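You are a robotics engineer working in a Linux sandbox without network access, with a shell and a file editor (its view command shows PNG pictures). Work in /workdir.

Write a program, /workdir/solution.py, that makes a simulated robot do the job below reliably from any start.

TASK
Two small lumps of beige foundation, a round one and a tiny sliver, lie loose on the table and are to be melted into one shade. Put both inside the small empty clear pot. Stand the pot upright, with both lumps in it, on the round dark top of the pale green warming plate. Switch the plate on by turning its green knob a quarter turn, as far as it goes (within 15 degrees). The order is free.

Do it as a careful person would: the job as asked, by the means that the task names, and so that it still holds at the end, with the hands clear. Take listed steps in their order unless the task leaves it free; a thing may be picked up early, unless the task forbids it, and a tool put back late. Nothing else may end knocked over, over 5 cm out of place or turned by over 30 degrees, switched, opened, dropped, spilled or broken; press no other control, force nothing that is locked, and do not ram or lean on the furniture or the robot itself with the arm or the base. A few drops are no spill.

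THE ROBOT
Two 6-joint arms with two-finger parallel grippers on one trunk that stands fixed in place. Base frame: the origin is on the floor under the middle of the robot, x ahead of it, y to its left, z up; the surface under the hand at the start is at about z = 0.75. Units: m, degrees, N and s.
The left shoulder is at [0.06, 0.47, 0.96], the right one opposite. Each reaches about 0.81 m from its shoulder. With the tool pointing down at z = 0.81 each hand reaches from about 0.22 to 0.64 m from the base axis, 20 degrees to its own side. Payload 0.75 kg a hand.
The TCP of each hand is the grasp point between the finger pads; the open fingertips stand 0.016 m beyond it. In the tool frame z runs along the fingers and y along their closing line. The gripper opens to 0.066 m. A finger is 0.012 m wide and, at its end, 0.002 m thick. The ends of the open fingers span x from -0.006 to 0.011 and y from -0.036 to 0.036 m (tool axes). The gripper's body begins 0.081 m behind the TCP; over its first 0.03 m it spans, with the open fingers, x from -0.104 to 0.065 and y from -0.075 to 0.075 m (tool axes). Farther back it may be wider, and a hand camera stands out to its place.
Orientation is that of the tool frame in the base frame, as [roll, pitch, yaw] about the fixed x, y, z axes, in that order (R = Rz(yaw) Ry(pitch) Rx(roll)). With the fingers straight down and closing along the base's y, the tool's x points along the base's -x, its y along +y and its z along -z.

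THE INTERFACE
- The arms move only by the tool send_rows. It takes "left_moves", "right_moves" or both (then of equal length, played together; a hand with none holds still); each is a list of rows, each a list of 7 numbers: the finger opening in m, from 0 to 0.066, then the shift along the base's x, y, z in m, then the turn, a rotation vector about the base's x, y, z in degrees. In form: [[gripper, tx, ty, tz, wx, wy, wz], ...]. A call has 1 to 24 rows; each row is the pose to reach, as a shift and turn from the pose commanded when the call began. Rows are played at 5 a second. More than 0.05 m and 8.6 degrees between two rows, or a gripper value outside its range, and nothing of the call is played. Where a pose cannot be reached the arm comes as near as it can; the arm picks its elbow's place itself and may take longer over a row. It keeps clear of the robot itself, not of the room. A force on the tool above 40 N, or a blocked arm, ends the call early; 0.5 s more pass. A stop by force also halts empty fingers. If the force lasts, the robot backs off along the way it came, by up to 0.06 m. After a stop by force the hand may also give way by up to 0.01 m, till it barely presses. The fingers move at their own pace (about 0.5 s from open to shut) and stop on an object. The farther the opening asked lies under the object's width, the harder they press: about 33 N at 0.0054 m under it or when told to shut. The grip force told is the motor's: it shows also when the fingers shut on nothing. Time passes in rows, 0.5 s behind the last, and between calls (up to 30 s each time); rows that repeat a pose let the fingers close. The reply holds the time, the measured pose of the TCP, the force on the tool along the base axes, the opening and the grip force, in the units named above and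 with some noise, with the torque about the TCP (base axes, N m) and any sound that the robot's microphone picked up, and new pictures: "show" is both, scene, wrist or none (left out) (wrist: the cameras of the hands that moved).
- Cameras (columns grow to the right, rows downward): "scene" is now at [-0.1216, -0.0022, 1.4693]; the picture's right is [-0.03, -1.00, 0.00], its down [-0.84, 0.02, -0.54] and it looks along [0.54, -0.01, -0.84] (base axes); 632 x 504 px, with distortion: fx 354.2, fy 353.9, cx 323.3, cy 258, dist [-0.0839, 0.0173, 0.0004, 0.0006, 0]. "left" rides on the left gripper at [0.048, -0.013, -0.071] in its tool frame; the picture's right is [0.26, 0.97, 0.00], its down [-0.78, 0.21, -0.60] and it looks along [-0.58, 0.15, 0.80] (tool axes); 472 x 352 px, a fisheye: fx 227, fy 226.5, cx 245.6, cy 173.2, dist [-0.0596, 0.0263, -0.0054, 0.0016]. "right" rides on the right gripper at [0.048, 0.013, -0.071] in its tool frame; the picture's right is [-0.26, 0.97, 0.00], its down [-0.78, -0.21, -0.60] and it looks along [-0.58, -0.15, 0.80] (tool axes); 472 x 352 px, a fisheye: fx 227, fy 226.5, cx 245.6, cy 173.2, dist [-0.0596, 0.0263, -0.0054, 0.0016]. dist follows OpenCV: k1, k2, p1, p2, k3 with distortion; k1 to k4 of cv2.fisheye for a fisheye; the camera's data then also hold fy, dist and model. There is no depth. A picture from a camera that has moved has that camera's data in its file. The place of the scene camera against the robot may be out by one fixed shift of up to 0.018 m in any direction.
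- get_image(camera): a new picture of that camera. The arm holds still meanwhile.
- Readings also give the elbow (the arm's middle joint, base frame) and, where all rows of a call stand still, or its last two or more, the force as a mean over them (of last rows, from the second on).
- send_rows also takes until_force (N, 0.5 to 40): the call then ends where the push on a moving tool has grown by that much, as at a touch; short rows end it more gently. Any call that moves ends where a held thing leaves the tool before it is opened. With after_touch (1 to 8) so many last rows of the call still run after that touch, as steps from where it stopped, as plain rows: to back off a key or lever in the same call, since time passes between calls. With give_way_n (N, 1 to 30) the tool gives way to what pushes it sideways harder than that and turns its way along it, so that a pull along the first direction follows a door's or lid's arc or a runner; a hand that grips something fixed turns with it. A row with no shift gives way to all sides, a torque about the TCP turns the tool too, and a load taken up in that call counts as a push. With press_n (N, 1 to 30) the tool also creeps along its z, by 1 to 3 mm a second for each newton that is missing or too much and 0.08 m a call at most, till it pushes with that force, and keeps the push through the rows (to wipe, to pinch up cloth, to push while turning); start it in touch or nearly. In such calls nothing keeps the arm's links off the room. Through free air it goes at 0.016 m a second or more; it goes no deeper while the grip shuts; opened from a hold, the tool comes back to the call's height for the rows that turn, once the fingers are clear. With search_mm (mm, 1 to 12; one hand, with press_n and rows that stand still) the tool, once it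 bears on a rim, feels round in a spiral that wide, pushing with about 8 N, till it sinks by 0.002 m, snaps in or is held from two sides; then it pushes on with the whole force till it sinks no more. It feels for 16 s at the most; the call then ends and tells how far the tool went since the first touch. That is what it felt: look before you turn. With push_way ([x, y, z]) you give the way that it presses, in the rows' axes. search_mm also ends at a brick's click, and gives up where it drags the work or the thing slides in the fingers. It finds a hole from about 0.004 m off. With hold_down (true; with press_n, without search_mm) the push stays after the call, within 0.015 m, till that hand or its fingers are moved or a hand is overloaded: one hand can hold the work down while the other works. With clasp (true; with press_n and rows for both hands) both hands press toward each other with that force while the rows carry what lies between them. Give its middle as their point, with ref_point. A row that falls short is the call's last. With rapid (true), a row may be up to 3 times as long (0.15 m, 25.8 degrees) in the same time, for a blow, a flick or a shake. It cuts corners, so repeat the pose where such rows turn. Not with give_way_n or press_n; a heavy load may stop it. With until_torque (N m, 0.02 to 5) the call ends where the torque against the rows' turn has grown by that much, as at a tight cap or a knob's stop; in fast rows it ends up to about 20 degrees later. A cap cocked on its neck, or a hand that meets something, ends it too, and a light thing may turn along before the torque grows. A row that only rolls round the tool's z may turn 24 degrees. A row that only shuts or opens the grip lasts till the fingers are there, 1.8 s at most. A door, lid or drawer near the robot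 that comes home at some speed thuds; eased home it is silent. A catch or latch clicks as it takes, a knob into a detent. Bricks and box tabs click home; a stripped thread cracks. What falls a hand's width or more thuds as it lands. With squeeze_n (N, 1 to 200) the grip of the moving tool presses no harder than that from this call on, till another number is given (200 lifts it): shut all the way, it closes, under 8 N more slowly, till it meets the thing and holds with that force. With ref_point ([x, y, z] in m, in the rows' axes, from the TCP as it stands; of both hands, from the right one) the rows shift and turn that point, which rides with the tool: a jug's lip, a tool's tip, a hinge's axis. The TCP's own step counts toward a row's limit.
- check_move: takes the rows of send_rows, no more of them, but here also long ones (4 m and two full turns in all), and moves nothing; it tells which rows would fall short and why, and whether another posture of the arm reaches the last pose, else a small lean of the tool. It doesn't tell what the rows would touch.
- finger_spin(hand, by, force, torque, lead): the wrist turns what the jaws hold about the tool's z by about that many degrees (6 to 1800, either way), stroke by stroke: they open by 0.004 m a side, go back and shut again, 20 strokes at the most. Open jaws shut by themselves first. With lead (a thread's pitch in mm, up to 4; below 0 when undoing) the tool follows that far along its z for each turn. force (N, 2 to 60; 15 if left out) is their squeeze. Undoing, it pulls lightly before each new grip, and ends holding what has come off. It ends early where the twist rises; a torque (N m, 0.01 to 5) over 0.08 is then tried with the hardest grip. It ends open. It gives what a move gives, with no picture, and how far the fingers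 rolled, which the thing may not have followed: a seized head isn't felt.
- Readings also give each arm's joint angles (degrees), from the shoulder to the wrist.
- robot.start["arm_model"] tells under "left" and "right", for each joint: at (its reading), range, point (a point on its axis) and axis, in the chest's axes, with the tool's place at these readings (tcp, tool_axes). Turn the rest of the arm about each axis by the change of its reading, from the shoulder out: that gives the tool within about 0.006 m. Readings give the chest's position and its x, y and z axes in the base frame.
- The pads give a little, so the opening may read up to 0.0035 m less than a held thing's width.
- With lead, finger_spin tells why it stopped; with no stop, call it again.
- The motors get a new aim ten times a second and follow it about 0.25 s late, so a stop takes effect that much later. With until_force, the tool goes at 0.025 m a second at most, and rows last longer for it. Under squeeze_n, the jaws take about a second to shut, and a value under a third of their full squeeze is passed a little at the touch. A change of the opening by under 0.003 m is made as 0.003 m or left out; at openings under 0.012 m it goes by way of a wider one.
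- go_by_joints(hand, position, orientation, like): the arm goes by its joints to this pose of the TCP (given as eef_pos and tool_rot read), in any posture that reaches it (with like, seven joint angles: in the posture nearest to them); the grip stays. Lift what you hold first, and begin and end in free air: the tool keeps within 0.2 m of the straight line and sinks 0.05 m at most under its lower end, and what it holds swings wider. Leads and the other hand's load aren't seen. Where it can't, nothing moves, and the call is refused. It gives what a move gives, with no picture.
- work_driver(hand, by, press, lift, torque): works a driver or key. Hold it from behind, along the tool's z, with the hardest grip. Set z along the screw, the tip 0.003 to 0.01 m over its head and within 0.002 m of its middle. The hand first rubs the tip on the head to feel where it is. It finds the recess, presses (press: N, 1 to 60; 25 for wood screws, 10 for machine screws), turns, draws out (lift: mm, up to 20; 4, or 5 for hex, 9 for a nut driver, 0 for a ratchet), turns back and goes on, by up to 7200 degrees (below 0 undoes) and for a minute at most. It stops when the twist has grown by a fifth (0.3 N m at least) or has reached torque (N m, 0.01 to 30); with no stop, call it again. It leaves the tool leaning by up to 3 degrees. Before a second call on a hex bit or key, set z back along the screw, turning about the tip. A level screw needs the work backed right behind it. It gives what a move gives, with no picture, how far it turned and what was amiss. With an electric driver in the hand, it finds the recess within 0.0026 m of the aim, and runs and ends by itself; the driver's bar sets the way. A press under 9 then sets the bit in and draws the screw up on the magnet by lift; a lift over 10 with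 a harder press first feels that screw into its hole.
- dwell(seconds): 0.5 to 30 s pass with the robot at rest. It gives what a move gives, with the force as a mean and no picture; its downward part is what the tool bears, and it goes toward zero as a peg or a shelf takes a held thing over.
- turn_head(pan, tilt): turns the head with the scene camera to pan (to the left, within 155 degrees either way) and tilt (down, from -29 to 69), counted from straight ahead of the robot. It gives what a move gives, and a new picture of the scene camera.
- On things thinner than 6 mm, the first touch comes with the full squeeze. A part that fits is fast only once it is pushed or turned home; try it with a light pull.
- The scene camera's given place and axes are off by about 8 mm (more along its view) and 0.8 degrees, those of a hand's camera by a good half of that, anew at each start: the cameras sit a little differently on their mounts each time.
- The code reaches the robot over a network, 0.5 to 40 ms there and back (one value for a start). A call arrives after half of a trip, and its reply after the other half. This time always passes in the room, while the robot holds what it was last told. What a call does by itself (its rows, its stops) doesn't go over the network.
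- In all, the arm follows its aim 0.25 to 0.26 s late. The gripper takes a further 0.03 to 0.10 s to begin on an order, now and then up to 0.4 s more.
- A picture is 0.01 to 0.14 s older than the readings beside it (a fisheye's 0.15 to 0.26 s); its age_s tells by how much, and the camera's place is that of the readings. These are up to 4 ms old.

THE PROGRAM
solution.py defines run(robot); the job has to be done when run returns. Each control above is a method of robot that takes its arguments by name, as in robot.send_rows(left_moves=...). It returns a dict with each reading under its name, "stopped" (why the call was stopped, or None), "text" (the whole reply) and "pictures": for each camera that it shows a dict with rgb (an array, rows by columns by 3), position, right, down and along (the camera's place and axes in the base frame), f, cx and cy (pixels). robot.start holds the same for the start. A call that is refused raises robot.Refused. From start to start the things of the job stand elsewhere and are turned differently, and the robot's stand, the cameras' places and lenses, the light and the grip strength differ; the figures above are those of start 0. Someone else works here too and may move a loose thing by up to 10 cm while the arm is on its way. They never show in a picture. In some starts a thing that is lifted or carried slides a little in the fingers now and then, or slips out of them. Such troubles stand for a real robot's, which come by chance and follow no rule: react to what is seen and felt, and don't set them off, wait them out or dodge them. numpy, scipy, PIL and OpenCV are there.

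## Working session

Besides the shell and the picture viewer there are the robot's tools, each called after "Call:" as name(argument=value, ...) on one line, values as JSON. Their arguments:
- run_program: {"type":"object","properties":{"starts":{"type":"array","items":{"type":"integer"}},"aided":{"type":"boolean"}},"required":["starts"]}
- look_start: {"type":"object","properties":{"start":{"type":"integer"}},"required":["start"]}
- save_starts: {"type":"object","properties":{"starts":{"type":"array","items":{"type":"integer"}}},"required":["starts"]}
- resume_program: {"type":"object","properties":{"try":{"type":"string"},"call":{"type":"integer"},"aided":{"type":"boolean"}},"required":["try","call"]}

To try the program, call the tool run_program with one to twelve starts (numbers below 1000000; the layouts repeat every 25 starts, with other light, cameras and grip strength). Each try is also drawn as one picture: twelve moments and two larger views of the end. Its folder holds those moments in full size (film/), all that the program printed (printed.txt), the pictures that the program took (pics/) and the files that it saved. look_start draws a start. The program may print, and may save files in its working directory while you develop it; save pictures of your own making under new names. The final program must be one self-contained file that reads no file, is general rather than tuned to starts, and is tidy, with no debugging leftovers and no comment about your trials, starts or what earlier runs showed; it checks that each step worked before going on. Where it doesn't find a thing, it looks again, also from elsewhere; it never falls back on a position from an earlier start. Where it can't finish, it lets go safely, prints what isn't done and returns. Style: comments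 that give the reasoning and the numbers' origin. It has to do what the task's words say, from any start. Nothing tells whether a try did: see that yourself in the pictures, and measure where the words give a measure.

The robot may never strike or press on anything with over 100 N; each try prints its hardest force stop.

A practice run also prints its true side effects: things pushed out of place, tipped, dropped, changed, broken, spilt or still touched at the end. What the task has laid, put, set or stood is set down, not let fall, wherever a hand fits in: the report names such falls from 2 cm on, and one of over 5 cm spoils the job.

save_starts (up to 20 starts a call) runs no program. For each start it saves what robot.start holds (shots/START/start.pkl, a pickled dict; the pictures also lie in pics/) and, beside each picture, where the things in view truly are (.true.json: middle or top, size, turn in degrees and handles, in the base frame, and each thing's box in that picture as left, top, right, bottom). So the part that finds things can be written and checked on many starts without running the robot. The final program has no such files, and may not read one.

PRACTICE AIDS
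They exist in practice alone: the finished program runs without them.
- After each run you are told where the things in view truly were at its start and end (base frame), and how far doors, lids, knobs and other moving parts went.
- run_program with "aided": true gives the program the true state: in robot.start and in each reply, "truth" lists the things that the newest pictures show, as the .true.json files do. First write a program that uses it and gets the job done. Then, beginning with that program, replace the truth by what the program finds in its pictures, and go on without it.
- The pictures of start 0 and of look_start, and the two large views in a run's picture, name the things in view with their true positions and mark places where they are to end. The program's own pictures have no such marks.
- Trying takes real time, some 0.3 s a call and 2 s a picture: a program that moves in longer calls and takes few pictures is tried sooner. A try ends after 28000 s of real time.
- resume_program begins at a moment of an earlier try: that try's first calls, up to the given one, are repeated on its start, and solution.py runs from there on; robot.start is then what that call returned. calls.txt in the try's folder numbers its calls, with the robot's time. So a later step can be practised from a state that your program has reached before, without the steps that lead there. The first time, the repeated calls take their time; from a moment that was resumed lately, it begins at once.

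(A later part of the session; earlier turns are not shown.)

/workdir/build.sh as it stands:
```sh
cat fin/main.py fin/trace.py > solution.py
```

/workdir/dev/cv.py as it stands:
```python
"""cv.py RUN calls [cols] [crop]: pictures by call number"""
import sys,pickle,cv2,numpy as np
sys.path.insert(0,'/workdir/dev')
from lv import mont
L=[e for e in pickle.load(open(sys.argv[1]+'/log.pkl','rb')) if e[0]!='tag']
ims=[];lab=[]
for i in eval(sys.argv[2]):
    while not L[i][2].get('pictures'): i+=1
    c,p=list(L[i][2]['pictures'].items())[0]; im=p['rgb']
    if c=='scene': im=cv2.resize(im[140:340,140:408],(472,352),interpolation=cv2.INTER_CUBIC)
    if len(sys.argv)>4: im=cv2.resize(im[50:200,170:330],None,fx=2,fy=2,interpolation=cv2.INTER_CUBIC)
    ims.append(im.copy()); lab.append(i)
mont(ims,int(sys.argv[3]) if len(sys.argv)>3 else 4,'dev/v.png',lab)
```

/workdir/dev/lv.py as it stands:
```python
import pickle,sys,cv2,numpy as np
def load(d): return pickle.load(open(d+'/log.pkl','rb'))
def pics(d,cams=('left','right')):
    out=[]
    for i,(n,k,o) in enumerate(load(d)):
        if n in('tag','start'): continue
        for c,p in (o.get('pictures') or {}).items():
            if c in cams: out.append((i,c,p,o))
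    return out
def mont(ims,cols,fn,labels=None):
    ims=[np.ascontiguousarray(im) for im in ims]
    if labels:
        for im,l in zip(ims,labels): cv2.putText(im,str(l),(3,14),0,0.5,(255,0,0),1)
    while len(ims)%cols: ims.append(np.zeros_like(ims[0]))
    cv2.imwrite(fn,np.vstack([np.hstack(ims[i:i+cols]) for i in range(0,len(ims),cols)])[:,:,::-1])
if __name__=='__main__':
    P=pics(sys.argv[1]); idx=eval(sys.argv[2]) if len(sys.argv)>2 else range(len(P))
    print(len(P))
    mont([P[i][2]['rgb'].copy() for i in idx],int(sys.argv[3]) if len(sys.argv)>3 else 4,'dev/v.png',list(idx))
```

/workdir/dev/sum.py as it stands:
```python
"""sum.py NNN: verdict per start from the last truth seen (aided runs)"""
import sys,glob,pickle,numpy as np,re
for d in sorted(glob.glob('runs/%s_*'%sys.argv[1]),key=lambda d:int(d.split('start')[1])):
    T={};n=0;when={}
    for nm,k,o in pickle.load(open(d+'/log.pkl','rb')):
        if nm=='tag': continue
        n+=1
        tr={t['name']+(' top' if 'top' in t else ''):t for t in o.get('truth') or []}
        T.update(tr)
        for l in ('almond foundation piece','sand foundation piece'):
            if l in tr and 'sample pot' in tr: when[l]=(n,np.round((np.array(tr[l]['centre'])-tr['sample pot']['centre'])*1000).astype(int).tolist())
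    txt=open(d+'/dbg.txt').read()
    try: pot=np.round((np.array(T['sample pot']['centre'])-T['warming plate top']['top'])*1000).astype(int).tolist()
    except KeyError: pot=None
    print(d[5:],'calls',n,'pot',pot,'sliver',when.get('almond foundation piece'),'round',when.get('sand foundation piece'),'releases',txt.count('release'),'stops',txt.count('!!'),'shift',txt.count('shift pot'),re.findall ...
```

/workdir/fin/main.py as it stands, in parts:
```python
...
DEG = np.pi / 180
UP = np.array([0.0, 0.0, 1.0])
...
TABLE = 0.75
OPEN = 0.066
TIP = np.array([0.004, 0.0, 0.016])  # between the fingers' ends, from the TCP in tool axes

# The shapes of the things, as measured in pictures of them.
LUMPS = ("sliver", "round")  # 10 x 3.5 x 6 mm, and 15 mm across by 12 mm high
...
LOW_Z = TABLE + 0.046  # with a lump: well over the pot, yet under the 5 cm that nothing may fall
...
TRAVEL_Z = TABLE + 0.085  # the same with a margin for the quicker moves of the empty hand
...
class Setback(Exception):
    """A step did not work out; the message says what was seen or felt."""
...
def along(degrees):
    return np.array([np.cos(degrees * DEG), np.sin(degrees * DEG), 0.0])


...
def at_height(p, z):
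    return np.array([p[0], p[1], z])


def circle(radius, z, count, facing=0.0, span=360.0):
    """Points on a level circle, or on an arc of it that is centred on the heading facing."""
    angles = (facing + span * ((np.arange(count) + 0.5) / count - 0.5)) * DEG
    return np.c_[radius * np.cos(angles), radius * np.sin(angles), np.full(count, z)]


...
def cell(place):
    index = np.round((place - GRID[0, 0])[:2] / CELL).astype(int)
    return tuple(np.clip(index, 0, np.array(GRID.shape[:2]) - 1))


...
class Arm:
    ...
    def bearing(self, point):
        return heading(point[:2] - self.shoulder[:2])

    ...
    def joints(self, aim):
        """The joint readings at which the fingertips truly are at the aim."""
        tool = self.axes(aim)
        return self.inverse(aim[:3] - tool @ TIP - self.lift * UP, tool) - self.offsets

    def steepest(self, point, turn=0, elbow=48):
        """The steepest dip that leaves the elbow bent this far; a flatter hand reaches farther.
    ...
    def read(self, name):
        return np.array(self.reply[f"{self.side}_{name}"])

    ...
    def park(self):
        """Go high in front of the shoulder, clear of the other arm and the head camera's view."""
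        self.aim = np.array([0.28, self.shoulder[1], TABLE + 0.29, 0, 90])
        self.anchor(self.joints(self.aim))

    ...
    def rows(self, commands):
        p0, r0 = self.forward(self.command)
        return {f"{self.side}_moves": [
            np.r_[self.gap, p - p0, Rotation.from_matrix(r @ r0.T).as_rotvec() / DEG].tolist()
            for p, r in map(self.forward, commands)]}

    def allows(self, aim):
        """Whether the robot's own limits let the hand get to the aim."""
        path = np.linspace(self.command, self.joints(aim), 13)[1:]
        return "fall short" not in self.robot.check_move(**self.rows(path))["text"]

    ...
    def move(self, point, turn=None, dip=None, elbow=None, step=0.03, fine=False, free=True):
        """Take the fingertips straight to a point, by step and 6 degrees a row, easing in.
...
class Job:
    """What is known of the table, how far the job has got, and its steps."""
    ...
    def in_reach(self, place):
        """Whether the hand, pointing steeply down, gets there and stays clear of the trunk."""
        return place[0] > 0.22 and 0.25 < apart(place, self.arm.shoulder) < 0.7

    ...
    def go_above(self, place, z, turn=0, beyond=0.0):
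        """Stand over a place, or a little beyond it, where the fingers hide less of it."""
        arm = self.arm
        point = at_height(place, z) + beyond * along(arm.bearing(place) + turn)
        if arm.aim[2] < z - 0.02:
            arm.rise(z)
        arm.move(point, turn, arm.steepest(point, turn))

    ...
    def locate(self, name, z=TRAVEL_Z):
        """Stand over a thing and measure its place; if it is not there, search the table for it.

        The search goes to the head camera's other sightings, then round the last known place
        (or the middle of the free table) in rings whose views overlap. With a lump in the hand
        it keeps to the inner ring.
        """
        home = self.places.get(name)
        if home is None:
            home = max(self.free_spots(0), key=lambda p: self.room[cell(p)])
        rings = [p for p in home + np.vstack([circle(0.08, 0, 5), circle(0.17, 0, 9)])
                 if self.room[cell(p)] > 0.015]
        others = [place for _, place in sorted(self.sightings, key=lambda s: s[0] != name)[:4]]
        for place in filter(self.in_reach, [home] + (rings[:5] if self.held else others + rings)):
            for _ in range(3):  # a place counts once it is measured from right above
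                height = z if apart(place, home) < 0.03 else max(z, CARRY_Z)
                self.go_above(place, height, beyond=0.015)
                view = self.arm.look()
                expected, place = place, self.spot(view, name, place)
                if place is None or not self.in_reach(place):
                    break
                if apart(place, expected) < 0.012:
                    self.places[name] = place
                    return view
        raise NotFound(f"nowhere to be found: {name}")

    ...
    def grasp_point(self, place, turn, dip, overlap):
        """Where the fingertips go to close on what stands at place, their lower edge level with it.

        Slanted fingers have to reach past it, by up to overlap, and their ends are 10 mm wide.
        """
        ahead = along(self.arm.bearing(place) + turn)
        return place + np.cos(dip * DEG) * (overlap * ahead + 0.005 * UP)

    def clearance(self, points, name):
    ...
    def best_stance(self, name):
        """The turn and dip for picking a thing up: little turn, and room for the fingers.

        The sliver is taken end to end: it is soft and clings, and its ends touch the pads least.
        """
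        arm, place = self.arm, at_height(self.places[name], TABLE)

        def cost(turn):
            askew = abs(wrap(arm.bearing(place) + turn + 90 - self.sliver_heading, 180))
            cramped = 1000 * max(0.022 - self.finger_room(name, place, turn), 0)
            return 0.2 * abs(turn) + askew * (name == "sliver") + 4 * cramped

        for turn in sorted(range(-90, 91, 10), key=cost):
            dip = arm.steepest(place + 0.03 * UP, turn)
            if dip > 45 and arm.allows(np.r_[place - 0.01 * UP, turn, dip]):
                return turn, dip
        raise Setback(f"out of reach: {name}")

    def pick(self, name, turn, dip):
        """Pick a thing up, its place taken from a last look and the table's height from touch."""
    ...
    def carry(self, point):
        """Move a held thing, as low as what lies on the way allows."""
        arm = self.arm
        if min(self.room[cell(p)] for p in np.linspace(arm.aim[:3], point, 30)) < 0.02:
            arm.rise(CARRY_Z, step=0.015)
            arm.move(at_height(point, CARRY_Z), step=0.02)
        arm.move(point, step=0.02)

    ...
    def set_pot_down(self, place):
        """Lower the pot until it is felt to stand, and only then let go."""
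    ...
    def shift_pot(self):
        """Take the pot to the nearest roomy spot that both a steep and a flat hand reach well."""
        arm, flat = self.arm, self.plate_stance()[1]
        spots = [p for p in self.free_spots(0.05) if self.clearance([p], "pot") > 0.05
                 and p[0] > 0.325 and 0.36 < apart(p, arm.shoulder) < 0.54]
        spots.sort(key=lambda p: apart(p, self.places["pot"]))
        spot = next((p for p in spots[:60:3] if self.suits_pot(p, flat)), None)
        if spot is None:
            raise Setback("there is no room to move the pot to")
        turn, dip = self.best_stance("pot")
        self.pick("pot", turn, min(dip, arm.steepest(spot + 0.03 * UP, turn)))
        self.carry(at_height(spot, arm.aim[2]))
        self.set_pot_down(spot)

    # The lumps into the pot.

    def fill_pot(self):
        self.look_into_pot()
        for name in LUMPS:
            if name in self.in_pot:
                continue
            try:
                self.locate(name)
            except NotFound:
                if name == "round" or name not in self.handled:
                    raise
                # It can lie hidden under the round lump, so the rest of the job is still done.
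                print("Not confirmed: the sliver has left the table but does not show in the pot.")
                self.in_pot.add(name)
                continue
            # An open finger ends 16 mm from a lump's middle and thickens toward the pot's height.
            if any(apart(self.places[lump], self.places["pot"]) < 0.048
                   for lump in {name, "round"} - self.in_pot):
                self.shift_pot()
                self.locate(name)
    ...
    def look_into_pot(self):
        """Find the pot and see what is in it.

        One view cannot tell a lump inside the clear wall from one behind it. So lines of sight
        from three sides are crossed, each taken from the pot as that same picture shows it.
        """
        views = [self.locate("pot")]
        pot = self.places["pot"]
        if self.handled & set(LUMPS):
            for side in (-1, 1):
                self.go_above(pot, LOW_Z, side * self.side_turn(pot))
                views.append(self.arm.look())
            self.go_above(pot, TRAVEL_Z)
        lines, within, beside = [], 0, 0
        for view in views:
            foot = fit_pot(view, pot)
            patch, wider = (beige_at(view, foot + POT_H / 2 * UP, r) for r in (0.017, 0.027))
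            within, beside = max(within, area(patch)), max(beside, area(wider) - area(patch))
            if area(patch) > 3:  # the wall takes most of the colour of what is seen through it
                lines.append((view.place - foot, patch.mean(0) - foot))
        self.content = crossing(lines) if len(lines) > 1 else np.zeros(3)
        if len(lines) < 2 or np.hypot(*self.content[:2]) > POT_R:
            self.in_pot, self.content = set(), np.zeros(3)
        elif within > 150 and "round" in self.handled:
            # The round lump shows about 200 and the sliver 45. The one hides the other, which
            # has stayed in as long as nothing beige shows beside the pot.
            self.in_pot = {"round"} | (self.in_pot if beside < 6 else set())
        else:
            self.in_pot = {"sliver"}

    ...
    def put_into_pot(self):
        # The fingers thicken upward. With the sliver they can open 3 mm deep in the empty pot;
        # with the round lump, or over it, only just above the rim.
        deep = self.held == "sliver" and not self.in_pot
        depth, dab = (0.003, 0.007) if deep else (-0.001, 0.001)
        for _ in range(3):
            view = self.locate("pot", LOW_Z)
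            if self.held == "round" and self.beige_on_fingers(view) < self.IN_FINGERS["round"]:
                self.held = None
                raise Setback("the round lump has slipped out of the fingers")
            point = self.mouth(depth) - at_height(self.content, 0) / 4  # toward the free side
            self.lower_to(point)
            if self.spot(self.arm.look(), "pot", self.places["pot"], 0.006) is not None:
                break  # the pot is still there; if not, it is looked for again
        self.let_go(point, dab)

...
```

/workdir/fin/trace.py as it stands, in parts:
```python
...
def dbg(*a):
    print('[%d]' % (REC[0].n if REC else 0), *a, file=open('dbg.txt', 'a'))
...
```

View /workdir/runs/049_start253/film.png

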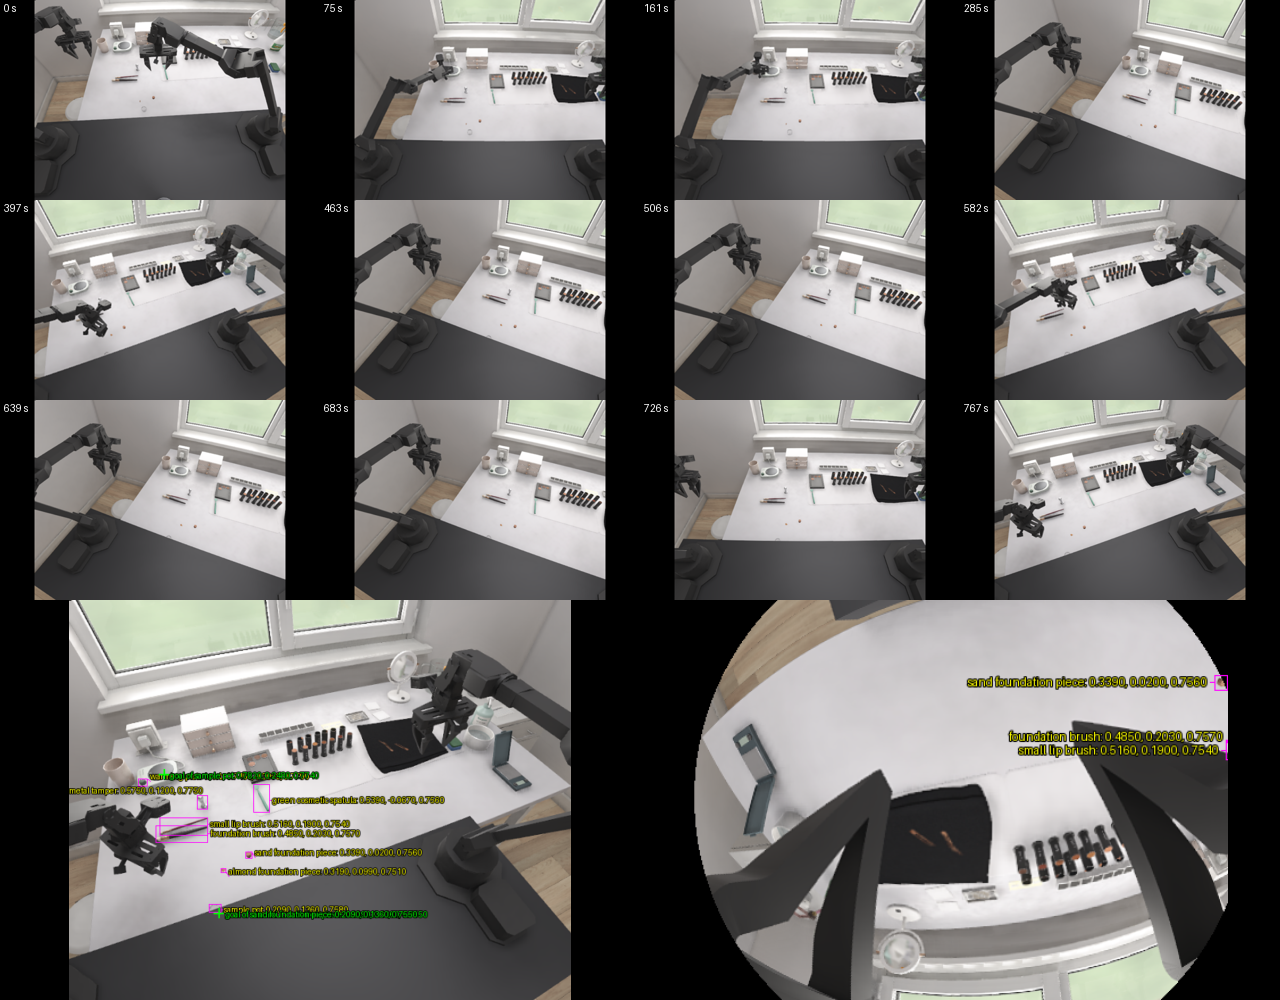

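```bash
cd /workdir && cat > dev/jumps.py <<'E'
import pickle,glob,sys,numpy as np,re
from multiprocessing import Pool
N=('almond foundation piece','sand foundation piece','sample pot','warming plate knob')
def one(f):
    try: L=[e for e in pickle.load(open(f,'rb')) if e[0]!='tag']
    except Exception as e: return []
    out=[];last={}
    for i,(n,k,o) in enumerate(L):
        for t in o.get('truth') or []:
            if t['name'] in N and 'centre' in t:
                p=np.array(t['centre'])
                if t['name'] in last:
                    j,q=last[t['name']]
                    d=np.linalg.norm((p-q)[:2])
                    if d>0.015 and abs(p[2]-q[2])<0.002 and (p[2]<0.76 or 'knob' in t['name']):
                        near=min(np.linalg.norm(np.array(L[m][2][h+'_eef_pos'])-q) for m in range(j,i+1) for h in ('left','right') if h+'_eef_pos' in L[m][2])
                        if near>0.035: out.append('%s %s %d-%d %s -> %s d=%.0f near %.0f'%(f.split('/')[1],t['name'][:10],j,i,q[:2],p[:2],d*1000,near*1000))
                last[t['name']]=(i,p)
    return out
fs=[f for f in sorted(glob.glob('runs/*/log.pkl')) if int(f.split('/')[1][:3])>=int(sys.argv[1])]
print(len(fs))
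with Pool(4) as p:
    for r in p.map(one,fs):
        for l in r: print(l)
E
python dev/jumps.py 20; python dev/cv.py runs/049_start253 "[104,106,111,121,126,128,135,196]" 4
```

```text
157
022_start6 sample pot 282-283 [0.344 0.012] -> [ 0.343 -0.049] d=61 near 51
022_start8 sample pot 240-241 [0.332 0.034] -> [0.293 0.081] d=61 near 44
025_start1 sample pot 86-87 [0.255 0.152] -> [0.352 0.166] d=98 near 69
026_start21 sample pot 115-116 [0.305 0.211] -> [0.247 0.256] d=73 near 41
028_start22 sample pot 227-228 [0.326 0.1  ] -> [0.332 0.038] d=62 near 53
029_start22 sample pot 53-54 [0.323 0.193] -> [0.399 0.159] d=83 near 57
030_start26 sample pot 85-86 [0.255 0.152] -> [0.346 0.152] d=91 near 70
030_start37 sample pot 94-95 [0.426 0.019] -> [0.517 0.008] d=92 near 57
042_start64 sample pot 91-92 [0.285 0.199] -> [0.307 0.11 ] d=92 near 58
042_start69 sample pot 96-97 [0.328 0.059] -> [ 0.323 -0.002] d=61 near 59
043_start72 sample pot 110-111 [0.323 0.193] -> [0.364 0.283] d=99 near 56
043_start78 sample pot 100-101 [0.263 0.076] -> [0.259 0.148] d=72 near 74
045_start82 sample pot 134-135 [0.417 0.127] -> [0.425 0.216] d=89 near 57
045_start86 sample pot 98-99 [0.305 0.172] -> [0.358 0.131] d=67 near 60
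045_start90 sample pot 100-101 [0.377 0.152] -> [0.306 0.214] d=94 near 56
046_start102 sample pot 117-118 [0.318 0.127] -> [0.345 0.185] d=64 near 62
046_start94 sample pot 21-22 [0.328 0.059] -> [0.246 0.005] d=98 near 90
048_start205 sample pot 160-161 [0.347 0.029] -> [ 0.363 -0.024] d=55 near 54
049_start228 sample pot 117-118 [0.263 0.076] -> [0.264 0.01 ] d=66 near 73
049_start253 sample pot 109-110 [0.263 0.076] -> [0.209 0.136] d=81 near 74
049_start257 sample pot 118-119 [0.417 0.127] -> [0.379 0.09 ] d=53 near 55
```

View /workdir/dev/v.png

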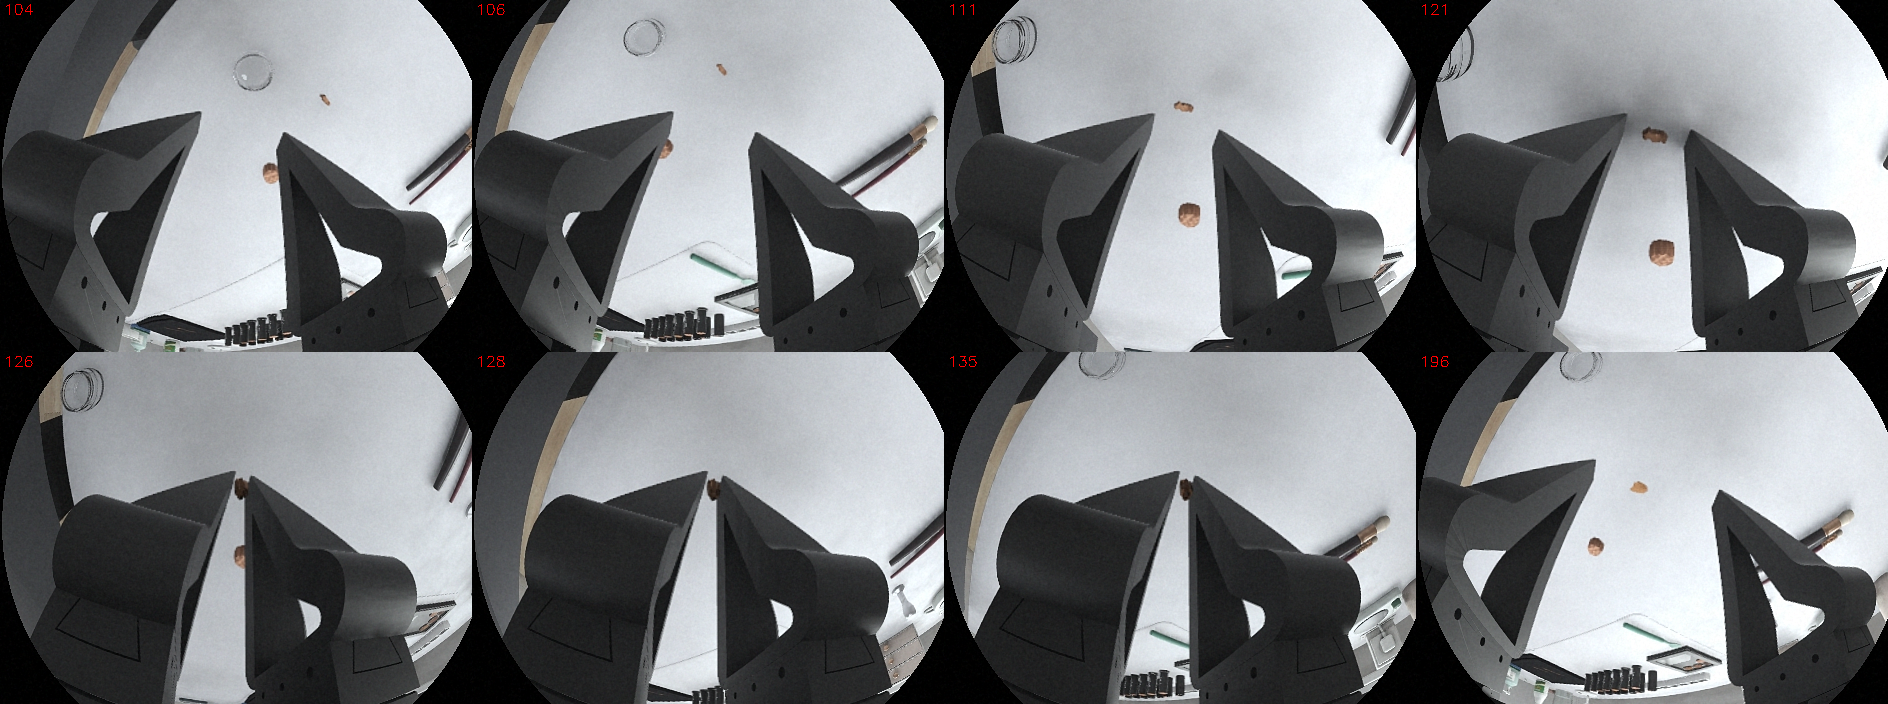

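```bash
cd /workdir && cat > fin/probe.py <<'E'


def run(robot):
    job = Job(robot)
    for a in job.arms: a.park()
    arm = job.arms[0]
    texts = set()
    for y in (0.136, 0.0):
        arm.move(np.array([0.3, y, TRAVEL_Z]), 0, 90)
        for z in (-0.005, 0.03, 0.06):
            for x in (0.17, 0.19, 0.205, 0.22, 0.24):
                row = []
                for turn in range(-90, 91, 30):
                    aim = np.r_[x, y, TABLE + z, turn, 90]
                    path = np.linspace(arm.command, arm.joints(aim), 13)[1:]
                    t = robot.check_move(**arm.rows(path))["text"]
                    row.append('.' if 'fall short' in t else 'Y')
                    if 'fall short' in t and len(texts) < 4: texts.add(t[:600])
                print(y, z, x, ' '.join(row))
    for t in texts: print(t)
E
cat fin/main.py fin/probe.py > solution.py
```

```text
(no output)
```

Call:
run_program(starts=[253], aided=true)

```text
start 253: the program ran to its end; ended at 14 s after 214 calls; force stops 0; side effects: none; picture: runs/050_start253/film.png
truly, at the start (base frame, m): almond foundation piece middle [0.319, 0.1, 0.753]; sample pot middle [0.263, 0.076, 0.758], turned -145.0 degrees; sand foundation piece middle [0.339, 0.02, 0.756]; warming plate top [0.819, 0.229, 0.774], turned -179.0 degrees; warming plate knob middle [0.785, 0.292, 0.779], turned to 0.0 degrees (shut 0.0, open 90.0); foundation brush middle [0.485, 0.203, 0.757], turned 88.0 degrees; green cosmetic spatula middle [0.539, -0.067, 0.756], turned 6.0 degrees; small lip brush middle [0.516, 0.19, 0.754], turned 93.0 degrees; metal tamper middle [0.575, 0.12, 0.775], turned -90.0 degrees; palette lid middle [0.69, -0.1, 0.762], turned to -0.0 degrees (shut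 0.0, open 175.0); black makeup palette middle [0.69, -0.1, 0.756], turned -89.0 degrees; brush cup middle [0.8, 0.38, 0.795], turned -90.0 degrees; white work board middle [0.62, -0.245, 0.751], turned -88.0 degrees; sand foundation stick middle [0.663, -0.228, 0.784], turned 90.0 degrees; sand cream pan middle [0.712, -0.073, 0.756], turned -90.0 degrees
truly, at the end (base frame, m): almond foundation piece middle [0.319, 0.1, 0.753]; sample pot middle [0.263, 0.076, 0.758], turned -145.0 degrees; sand foundation piece middle [0.339, 0.02, 0.756]; warming plate top [0.819, 0.229, 0.774], turned -179.0 degrees; warming plate knob middle [0.785, 0.292, 0.779], turned to 0.0 degrees (shut 0.0, open 90.0); green cosmetic spatula middle [0.539, -0.067, 0.756], turned 6.0 degrees; foundation brush middle [0.485, 0.203, 0.757], turned 88.0 degrees; metal tamper middle [0.575, 0.12, 0.775], turned -90.0 degrees; small lip brush middle [0.516, 0.19, 0.754], turned 93.0 degrees; palette lid middle [0.69, -0.1, 0.762], turned to -0.0 degrees (shut 0.0, open 175.0); white work board middle [0.62, -0.245, 0.751], turned -88.0 degrees; black makeup palette middle [0.69, -0.1, 0.756], turned -89.0 degrees; sand cream pan middle [0.712, -0.073, 0.756], turned -90.0 degrees; sand foundation stick middle [0.663, -0.228, 0.784], turned 90.0 degrees
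truly, parts that move: warming plate knob turns from 0 (shut) to 90 (open) degrees: 0 at the start, 0 to 0 on the way, 0 at the end; palette lid turns from 0 (shut) to 175 (open) degrees: -0 at the start, -0 to -0 on the way, -0 at the end
0.136 -0.005 0.17 . . . . . . .
0.136 -0.005 0.19 . . . . . . .
0.136 -0.005 0.205 . . . . . . .
0.136 -0.005 0.22 . . . . . . .
0.136 -0.005 0.24 Y . . . Y Y Y
0.136 0.03 0.17 . . . . . . .
0.136 0.03 0.19 . . . . . . .
0.136 0.03 0.205 . . . . . Y .
0.136 0.03 0.22 . . . . . Y Y
0.136 0.03 0.24 Y Y Y Y Y Y Y
0.136 0.06 0.17 . . . . . . .
0.136 0.06 0.19 . . . . . . .
0.136 0.06 0.205 . . . . . Y Y
0.136 0.06 0.22 Y . . Y Y Y Y
0.136 0.06 0.24 Y Y Y Y Y Y Y
0.0 -0.005 0.17 . . . . . . .
0.0 -0.005 0.19 . . . . . . .
0.0 -0.005 0.205 . . . . . . .
0.0 -0.005 0.22 . . . . . . .
0.0 -0.005 0.24 Y . . . Y Y Y
0.0 0.03 0.17 . . . . . . .
0.0 0.03 0.19 . . . . . . .
0.0 0.03 0.205 . . . . . Y .
0.0 0.03 0.22 . . . . . Y Y
0.0 0.03 0.24 Y Y Y Y Y Y Y
0.0 0.06 0.17 . . . . . . .
0.0 0.06 0.19 . . . . . . .
0.0 0.06 0.205 Y . . . . Y Y
0.0 0.06 0.22 Y Y . . Y Y Y
0.0 0.06 0.24 Y Y Y Y Y Y Y
left hand would fall short: row 7, 8, 9, 10, 11, 12 (row 7: the arm would meet the robot's body; short by 0.011 m and 1.0 degrees; no clear posture reaches the last pose from here)
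left hand would fall short: row 7, 8, 9, 10, 11, 12 (row 7: the arm would meet the robot's body; short by 0.012 m and 6.0 degrees; no clear posture reaches the last pose from here)
left hand would fall short: row 7, 8, 9, 10, 11, 12 (row 7: the arm would meet the robot's body; short by 0.015 m and 9.0 degrees; no clear posture reaches the last pose from here)
left hand would fall short: row 7, 8, 9, 10, 11, 12 (row 7: the arm would meet the robot's body; short by 0.013 m and 4.0 degrees; no clear posture reaches the last pose from here)
```

```bash
cd /workdir && cat > fin/probe.py <<'E'


def run(robot):
    job = Job(robot)
    for a in job.arms: a.park()
    arm = job.arms[0]
    for y in (0.2, 0.0):
        arm.move(np.array([0.245, y, TRAVEL_Z]), 0, 90)
        for x in (0.19, 0.205, 0.225):
            out = []
            for dip in (115, 105, 75, 62, 50):
                row = []
                for turn in range(-90, 91, 30):
                    row.append('Y' if arm.allows(np.r_[x, y, TABLE - 0.01, turn, dip]) else '.')
                out.append('%d:%s' % (dip, ''.join(row)))
            print(y, x, *out)
E
cat fin/main.py fin/probe.py > solution.py
```

```text
(no output)
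```

Call:
run_program(starts=[3], aided=true)

```text
start 3: the program ran to its end; ended at 13 s after 214 calls; force stops 0; side effects: none; picture: runs/051_start3/film.png
truly, at the start (base frame, m): almond foundation piece middle [0.319, 0.1, 0.753]; sample pot middle [0.263, 0.076, 0.758], turned -145.0 degrees; sand foundation piece middle [0.339, 0.02, 0.756]; warming plate top [0.819, 0.229, 0.774], turned -179.0 degrees; warming plate knob middle [0.785, 0.292, 0.779], turned to 0.0 degrees (shut 0.0, open 90.0); foundation brush middle [0.485, 0.203, 0.757], turned 88.0 degrees; green cosmetic spatula middle [0.539, -0.067, 0.756], turned 6.0 degrees; small lip brush middle [0.516, 0.19, 0.754], turned 93.0 degrees; metal tamper middle [0.575, 0.12, 0.775], turned -90.0 degrees; palette lid middle [0.69, -0.1, 0.762], turned to -0.0 degrees (shut 0.0, open 175.0); white work board middle [0.62, -0.245, 0.751], turned -88.0 degrees; black makeup palette middle [0.69, -0.1, 0.756], turned -89.0 degrees; sand foundation stick middle [0.663, -0.228, 0.784], turned 90.0 degrees; sand cream pan middle [0.712, -0.073, 0.756], turned -90.0 degrees
truly, at the end (base frame, m): almond foundation piece middle [0.319, 0.1, 0.753]; sample pot middle [0.263, 0.076, 0.758], turned -145.0 degrees; sand foundation piece middle [0.339, 0.02, 0.756]; warming plate top [0.819, 0.229, 0.774], turned -179.0 degrees; warming plate knob middle [0.785, 0.292, 0.779], turned to 0.0 degrees (shut 0.0, open 90.0); green cosmetic spatula middle [0.539, -0.067, 0.756], turned 6.0 degrees; foundation brush middle [0.485, 0.203, 0.757], turned 88.0 degrees; small lip brush middle [0.516, 0.19, 0.754], turned 93.0 degrees; metal tamper middle [0.575, 0.12, 0.775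], turned -90.0 degrees
truly, parts that move: warming plate knob turns from 0 (shut) to 90 (open) degrees: 0 at the start, 0 to 0 on the way, 0 at the end; palette lid turns from 0 (shut) to 175 (open) degrees: -0 at the start, -0 to -0 on the way, -0 at the end
0.2 0.19 115:.....Y. 105:....... 75:....... 62:....... 50:.......
0.2 0.205 115:....YYY 105:.....Y. 75:....... 62:....... 50:Y......
0.2 0.225 115:....YYY 105:....YYY 75:....... 62:Y...... 50:Y......
0.0 0.19 115:......Y 105:....... 75:....... 62:....... 50:.......
0.0 0.205 115:.....YY 105:.....YY 75:....... 62:....... 50:Y......
0.0 0.225 115:....YYY 105:....YYY 75:Y...... 62:Y...... 50:Y......
```

```bash
cd /workdir && cp fin/main.py fin/main_v1.py && python - <<'E'
s=open('fin/main.py').read()
def rep(a,b):
    global s
    assert s.count(a)==1,(s.count(a),a)
    s=s.replace(a,b)
rep('''TIP = np.array([0.004, 0.0, 0.016])  # between the fingers' ends, from the TCP in tool axes
''','''TIP = np.array([0.004, 0.0, 0.016])  # between the fingers' ends, from the TCP in tool axes
NEAREST_X = 0.245  # any nearer, says check_move, an upright hand at the table meets the trunk
''')
rep('''def circle(radius, z, count''','''def off_trunk(p):
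    return np.array([max(p[0], NEAREST_X), p[1], p[2]])


def circle(radius, z, count''')
rep('''        """Whether the hand, pointing steeply down, gets there and stays clear of the trunk."""
        return place[0] > 0.22 and 0.25''','''        """Whether the hand gets there pointing steeply down. A lean gains 6 cm at the trunk."""
        return place[0] > NEAREST_X - 0.06 and 0.25''')
rep('''        point = at_height(place, z) + beyond * along(arm.bearing(place) + turn)
''','''        point = off_trunk(at_height(place, z) + beyond * along(arm.bearing(place) + turn))
''')
rep('''        rings = [p for p in home + np.vstack([circle(0.08, 0, 5), circle(0.17, 0, 9)])
                 if self.room[cell(p)] > 0.015]
''','''        rings = map(off_trunk, home + np.vstack([circle(0.08, 0, 5), circle(0.17, 0, 9)]))
        rings = [p for p in rings if self.room[cell(p)] > 0.015]
''')
rep('''        ahead = along(self.arm.bearing(place) + turn)
        return place + np.cos(dip * DEG) * (overlap * ahead + 0.005 * UP)
''','''        ahead, slant = along(self.arm.bearing(place) + turn), np.cos(dip * DEG)
        return place + slant * overlap * ahead + abs(slant) * 0.005 * UP
''')
rep('''        for turn in sorted(range(-90, 91, 10), key=cost):
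            dip = arm.steepest(place + 0.03 * UP, turn)
            if dip > 45''','''        upright = [(turn, arm.steepest(place + 0.03 * UP, turn))
                   for turn in sorted(range(-90, 91, 10), key=cost)]
        leaning_off_trunk = [(-arm.bearing(place), dip) for dip in (108, 118)]
        for turn, dip in upright + leaning_off_trunk:
            if dip > 45''')
rep('''        self.pick("pot", turn, min(dip, arm.steepest(spot + 0.03 * UP, turn)))
''','''        if dip <= 90:
            dip = min(dip, arm.steepest(spot + 0.03 * UP, turn))
        self.pick("pot", turn, dip)
''')
rep('''    # The lumps into the pot.

''','''    # The lumps into the pot.

    def reach_pot(self, z=TRAVEL_Z):
        """Stand over the pot; if the trunk is in the way of that, move the pot first."""
        view = self.locate("pot", z)
        if self.places["pot"][0] >= NEAREST_X:
            return view
        if self.held:
            raise Setback("the pot stands too near the trunk to be filled")
        self.shift_pot()
        return self.locate("pot", z)

''')
rep('''        views = [self.locate("pot")]''','''        views = [self.reach_pot()]''')
rep('''            view = self.locate("pot", LOW_Z)''','''            view = self.reach_pot(LOW_Z)''')
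open('fin/main.py','w').write(s)
E
awk 'length>100' fin/main.py; sh build.sh; grep -n "sliver\|SETB\|in pot" runs/049_start257/dbg.txt | cut -c1-200 | head -40
```

```text
1:[3] survey [('sliver', [319.0, 104.0]), ('round', [339.0, 24.0]), ('pot', [416.0, 132.0])] [820. 238. 774.] [777.7 296.2 772. ]
4:[27] survey [('sliver', [317.0, 98.0]), ('round', [338.0, 18.0]), ('pot', [414.0, 126.0])] [818. 232. 774.] [775.7 290.2 772. ]
26:[96] in pot set() [0. 0. 0.] true [-98. -27.   3.] [ -78. -107.    6.]
27:[98] spot sliver [317.4  98.6 753. ] true [319. 100. 753.] 179
28:[99] pick ('sliver', -40, 90.0)
29:[103] spot sliver [317.8  99.2 753. ] true [319. 100. 753.] -180
31:[118] in fingers sliver 19.5 gap 6.9 true z 795.0
32:[118] picked sliver 6.9
37:[130] in fingers sliver 25.75 gap 12.0 true z 797.0
39:[144] in fingers sliver 18.75 gap 12.2 true z 797.0
41:[159] in fingers sliver 0.0 gap 12.6 true z 752.0
42:[161] in fingers sliver 0.0 gap 55.4 true z 752.0
44:[171] in pot set() [0. 0. 0.] true [ 0. 23.  2.] [-42. -68.   6.]
45:[171] SETBACK Setback('a lump is not to be seen in the pot') 
46:[175] survey [('round', [338.0, 18.0]), ('pot', [378.0, 88.0]), ('sliver', [379.0, 110.0])] [779.8 241.8 777.6] [725.1 288.5 775.6]
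48:[184] in pot set() [0. 0. 0.] true [ 0. 23.  2.] [-42. -68.   6.]
49:[186] spot sliver [377.8 110.3 753. ] true [381. 111. 752.] 179
50:[188] spot sliver [378.7 110.5 753. ] true [381. 111. 752.] 177
58:[225] spot sliver [378.5 110.6 753. ] true [381. 111. 752.] 174
59:[226] pick ('sliver', -50, 90.0)
60:[230] spot sliver [379.2 112.3 753. ] true [381. 111. 752.] 166
62:[246] in fingers sliver 60.75 gap 6.9 true z 797.0
63:[246] picked sliver 6.9
67:[255] in fingers sliver 0.0 gap 12.9 true z 757.0
68:[257] in fingers sliver 0.0 gap 54.5 true z 757.0
70:[267] in pot {'sliver'} [-8.2 -3.6  8.3] true [-10.  -4.   7.] [-49. -34.   6.]
84:[315] in pot {'round', 'sliver'} [ 0.2 -0.4  8.8] true [-9. -4.  7.] [1. 0. 8.]
```

Call:
run_program(starts=[253], aided=true)

```text
start 253: the program ran to its end; ended at 495 s after 350 calls; force stops 0; side effects: none; picture: runs/052_start253/film.png
truly, at the start (base frame, m): almond foundation piece middle [0.319, 0.1, 0.753]; sample pot middle [0.263, 0.076, 0.758], turned -145.0 degrees; sand foundation piece middle [0.339, 0.02, 0.756]; warming plate top [0.819, 0.229, 0.774], turned -179.0 degrees; warming plate knob middle [0.785, 0.292, 0.779], turned to 0.0 degrees (shut 0.0, open 90.0); foundation brush middle [0.485, 0.203, 0.757], turned 88.0 degrees; green cosmetic spatula middle [0.539, -0.067, 0.756], turned 6.0 degrees; small lip brush middle [0.516, 0.19, 0.754], turned 93.0 degrees; metal tamper middle [0.575, 0.12, 0.775], turned -90.0 degrees; palette lid middle [0.69, -0.1, 0.762], turned to -0.0 degrees (shut 0.0, open 175.0); black makeup palette middle [0.69, -0.1, 0.756], turned -89.0 degrees; brush cup middle [0.8, 0.38, 0.795], turned -90.0 degrees; white work board middle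 [0.62, -0.245, 0.751], turned -88.0 degrees; sand foundation stick middle [0.663, -0.228, 0.784], turned 90.0 degrees; sand cream pan middle [0.712, -0.073, 0.756], turned -90.0 degrees
truly, at the end (base frame, m): sample pot middle [0.768, 0.247, 0.783], turned -98.0 degrees; sand foundation piece middle [0.765, 0.249, 0.783]; warming plate top [0.781, 0.245, 0.774], turned -174.0 degrees; warming plate knob middle [0.742, 0.305, 0.779], turned to 90.0 degrees (shut 0.0, open 90.0); foundation brush middle [0.485, 0.203, 0.757], turned 88.0 degrees
truly, parts that move: warming plate knob turns from 0 (shut) to 90 (open) degrees: 0 at the start, 0 to 90 on the way, 90 at the end; palette lid turns from 0 (shut) to 175 (open) degrees: -0 at the start, -0 to -0 on the way, -0 at the end; sand foundation slides from 0 (shut) to 15 (open) mm: -0 at the start, -0 to -0 on the way, -0 at the end; sand stick twist base turns from 0 (shut) to 900 (open) degrees: -0 at the start, -0 to -0 on the way, -0 at the end; top organiser drawer slides from 0 (shut) to 90 (open) mm: 0 at the start, 0 to 0 on the way, 0 at the end; middle organiser drawer slides from 0 (shut) to 90 (open) mm: 0 at the start, 0 to 0 on the way, 0 at the end; bottom organiser drawer slides from 0 (shut) to 90 (open) mm: 0 at the start, 0 to 0 on the way, 0 at the end
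Setback: did not come up with the fingers: sliver
```

```bash
cd /workdir && python dev/sum.py 052 | cut -c1-200; sed -n '26,80p' runs/052_start253/dbg.txt | cut -c1-170
```

```text
052_start253 calls 351 pot [-13, 2, 9] sliver (351, [-1, -9, -3]) round (351, [-3, 2, 0]) releases 2 stops 0 shift 1 [('[120]', "Setback('did not come up with the fingers: sliver') ")]
[95] turned 91 90.0 [777.2 226.1 779.6] [781. 245. 774.]
[99] spot pot [255.3  67.2 750. ] true [263.  76. 758.] 
[99] in pot set() [0. 0. 0.] true [56. 24.  3.] [ 76. -56.   6.]
[101] spot sliver [313.8  90.  753. ] true [319. 100. 753.] 174
[102] pick ('sliver', -40, 90.0)
[106] spot sliver [313.8  89.4 753. ] true [319. 100. 753.] 176
[115] touch 753.5
[120] in fingers sliver 0.0 gap 6.5 true z 752.0
[120] spot sliver [295.6  93.6 753. ] true [301. 102. 752.] 99
[120] SETBACK Setback('did not come up with the fingers: sliver') 
[126] survey [('sliver', [292.0, 92.0]), ('round', [331.0, 9.0]), ('sliver', [287.0, 93.0]), ('round', [326.0, 10.0]), ('sliver', [295.0, 90.0]), ('round', [334.0, 6.0])]
[128] spot pot None true [220. 123. 758.] 
[130] spot pot None true [220. 123. 758.] 
[132] spot pot None true [220. 123. 758.] 
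[134] spot pot None true [220. 123. 758.] 
[136] spot pot None true [220. 123. 758.] 
[138] spot pot None true [220. 123. 758.] 
[140] spot pot None true [220. 123. 758.] 
[142] spot pot None true [220. 123. 758.] 
[144] spot pot [213.3 117.2 750. ] true [220. 123. 758.] 
[146] spot pot [213.2 116.5 750. ] true [220. 123. 758.] 
[146] shift pot
[167] pick ('pot', np.float64(66.59443654825718), 108)
[171] spot pot [212.4 114.6 750. ] true [220. 123. 758.] 
[180] touch 751.6
[184] picked pot 29.6
[187] set down at [330. 150. 750.]
[200] touch 752.6
[204] spot pot [326.3 152.9 750. ] true [333. 163. 758.] 
[211] in pot set() [0. 0. 0.] true [-32. -61.   2.] [   6. -143.    6.]
[213] spot sliver [293.8  95.1 753. ] true [301. 102. 752.] 100
[215] spot sliver [293.9  93.3 753. ] true [301. 102. 752.] 98
[216] pick ('sliver', 70, 90.0)
[220] spot sliver [292.9  91.1 753. ] true [301. 102. 752.] 97
[232] touch 749.8
[237] in fingers sliver 46.25 gap 5.5 true z 796.0
[237] picked sliver 5.5
[239] spot pot [327.  153.1 750. ] true [333. 163. 758.] 
[243] spot pot [327.  153.1 750. ] true [333. 163. 758.] 
[244] release
[247] in fingers sliver 0.0 gap 12.5 true z 760.0
[249] in fingers sliver 0.0 gap 54.5 true z 760.0
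[252] spot pot [326.6 153.3 750. ] true [333. 163. 758.] 
[259] in pot {'sliver'} [-6.4 -6.2  8.4] true [-7. -7. 10.] [   6. -143.    6.]
[261] spot round [330.3  10.  756. ] true [339.  20. 756.] 
[262] pick ('round', 0, 90.0)
[266] spot round [330.2   9.8 756. ] true [339.  20. 756.] 
[275] touch 750.6
[280] in fingers round 109.0 gap 14.1 true z 802.0
[280] picked round 14.1
[282] spot pot [327.  153.3 750. ] true [333. 163. 758.] 
[282] in fingers round 104.25 gap 14.1 true z 802.0
[286] spot pot [326.  153.3 750. ] true [333. 163. 758.] 
[287] release
[290] in fingers round 0.0 gap 19.9 true z 759.0
```

```bash
cd /workdir && cat > fin/inject2.py <<'E'


_look = Job.look_into_pot
DONE = []
def _look2(s):
    x0 = s.robot.start["left_eef_pos"][0]
    k = int(x0 * 1e4) % 3
    stage = [set(), {"sliver"}, {"sliver", "round"}][k]
    if not DONE and s.handled - {"pot"} == stage:
        DONE.append(1)
        arm = s.arm
        s.locate("pot")
        old = s.places["pot"]
        if old[0] > 0.3:
            old = np.array([0.28, old[1], TABLE])
        spot = np.array([[0.197, 0.205, 0.232][int(x0 * 1e4) // 3 % 3], old[1] + 0.03, TABLE])
        dbg('INJECT', stage, spot)
        turn = -arm.bearing(spot)
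        keep = s.in_pot; s.in_pot = stage
        s.pick("pot", turn, 118)
        s.carry(at_height(spot, arm.aim[2]))
        s.set_pot_down(spot)
        s.in_pot = keep
        s.places["pot"] = old
    _look(s)
Job.look_into_pot = _look2
E
cat fin/main.py fin/trace.py fin/inject2.py > solution.py; python - <<'E'
import pickle
S=pickle.load(open('dev/startposes.pkl','rb'))
for n,v in sorted(S.items()):
    if n%25 in (1,3,4,14,11,2): print(n,n%25,int(v[2][0]*1e4)%3,int(v[2][0]*1e4)//3%3,end=' | ')
E
```

```text
1 1 2 1 | 2 2 1 0 | 3 3 1 2 | 4 4 0 2 | 11 11 1 1 | 14 14 1 1 | 26 1 0 0 | 27 2 2 1 | 28 3 1 2 | 29 4 2 1 | 36 11 1 0 | 39 14 2 2 | 51 1 2 1 | 52 2 1 2 | 53 3 0 1 | 54 4 2 1 | 61 11 0 0 | 64 14 2 0 | 76 1 2 1 | 77 2 0 1 | 78 3 1 1 | 79 4 0 1 | 86 11 2 2 | 89 14 1 0 | 102 2 0 2 | 103 3 2 1 | 201 1 1 0 | 202 2 2 2 | 203 3 2 2 | 
```

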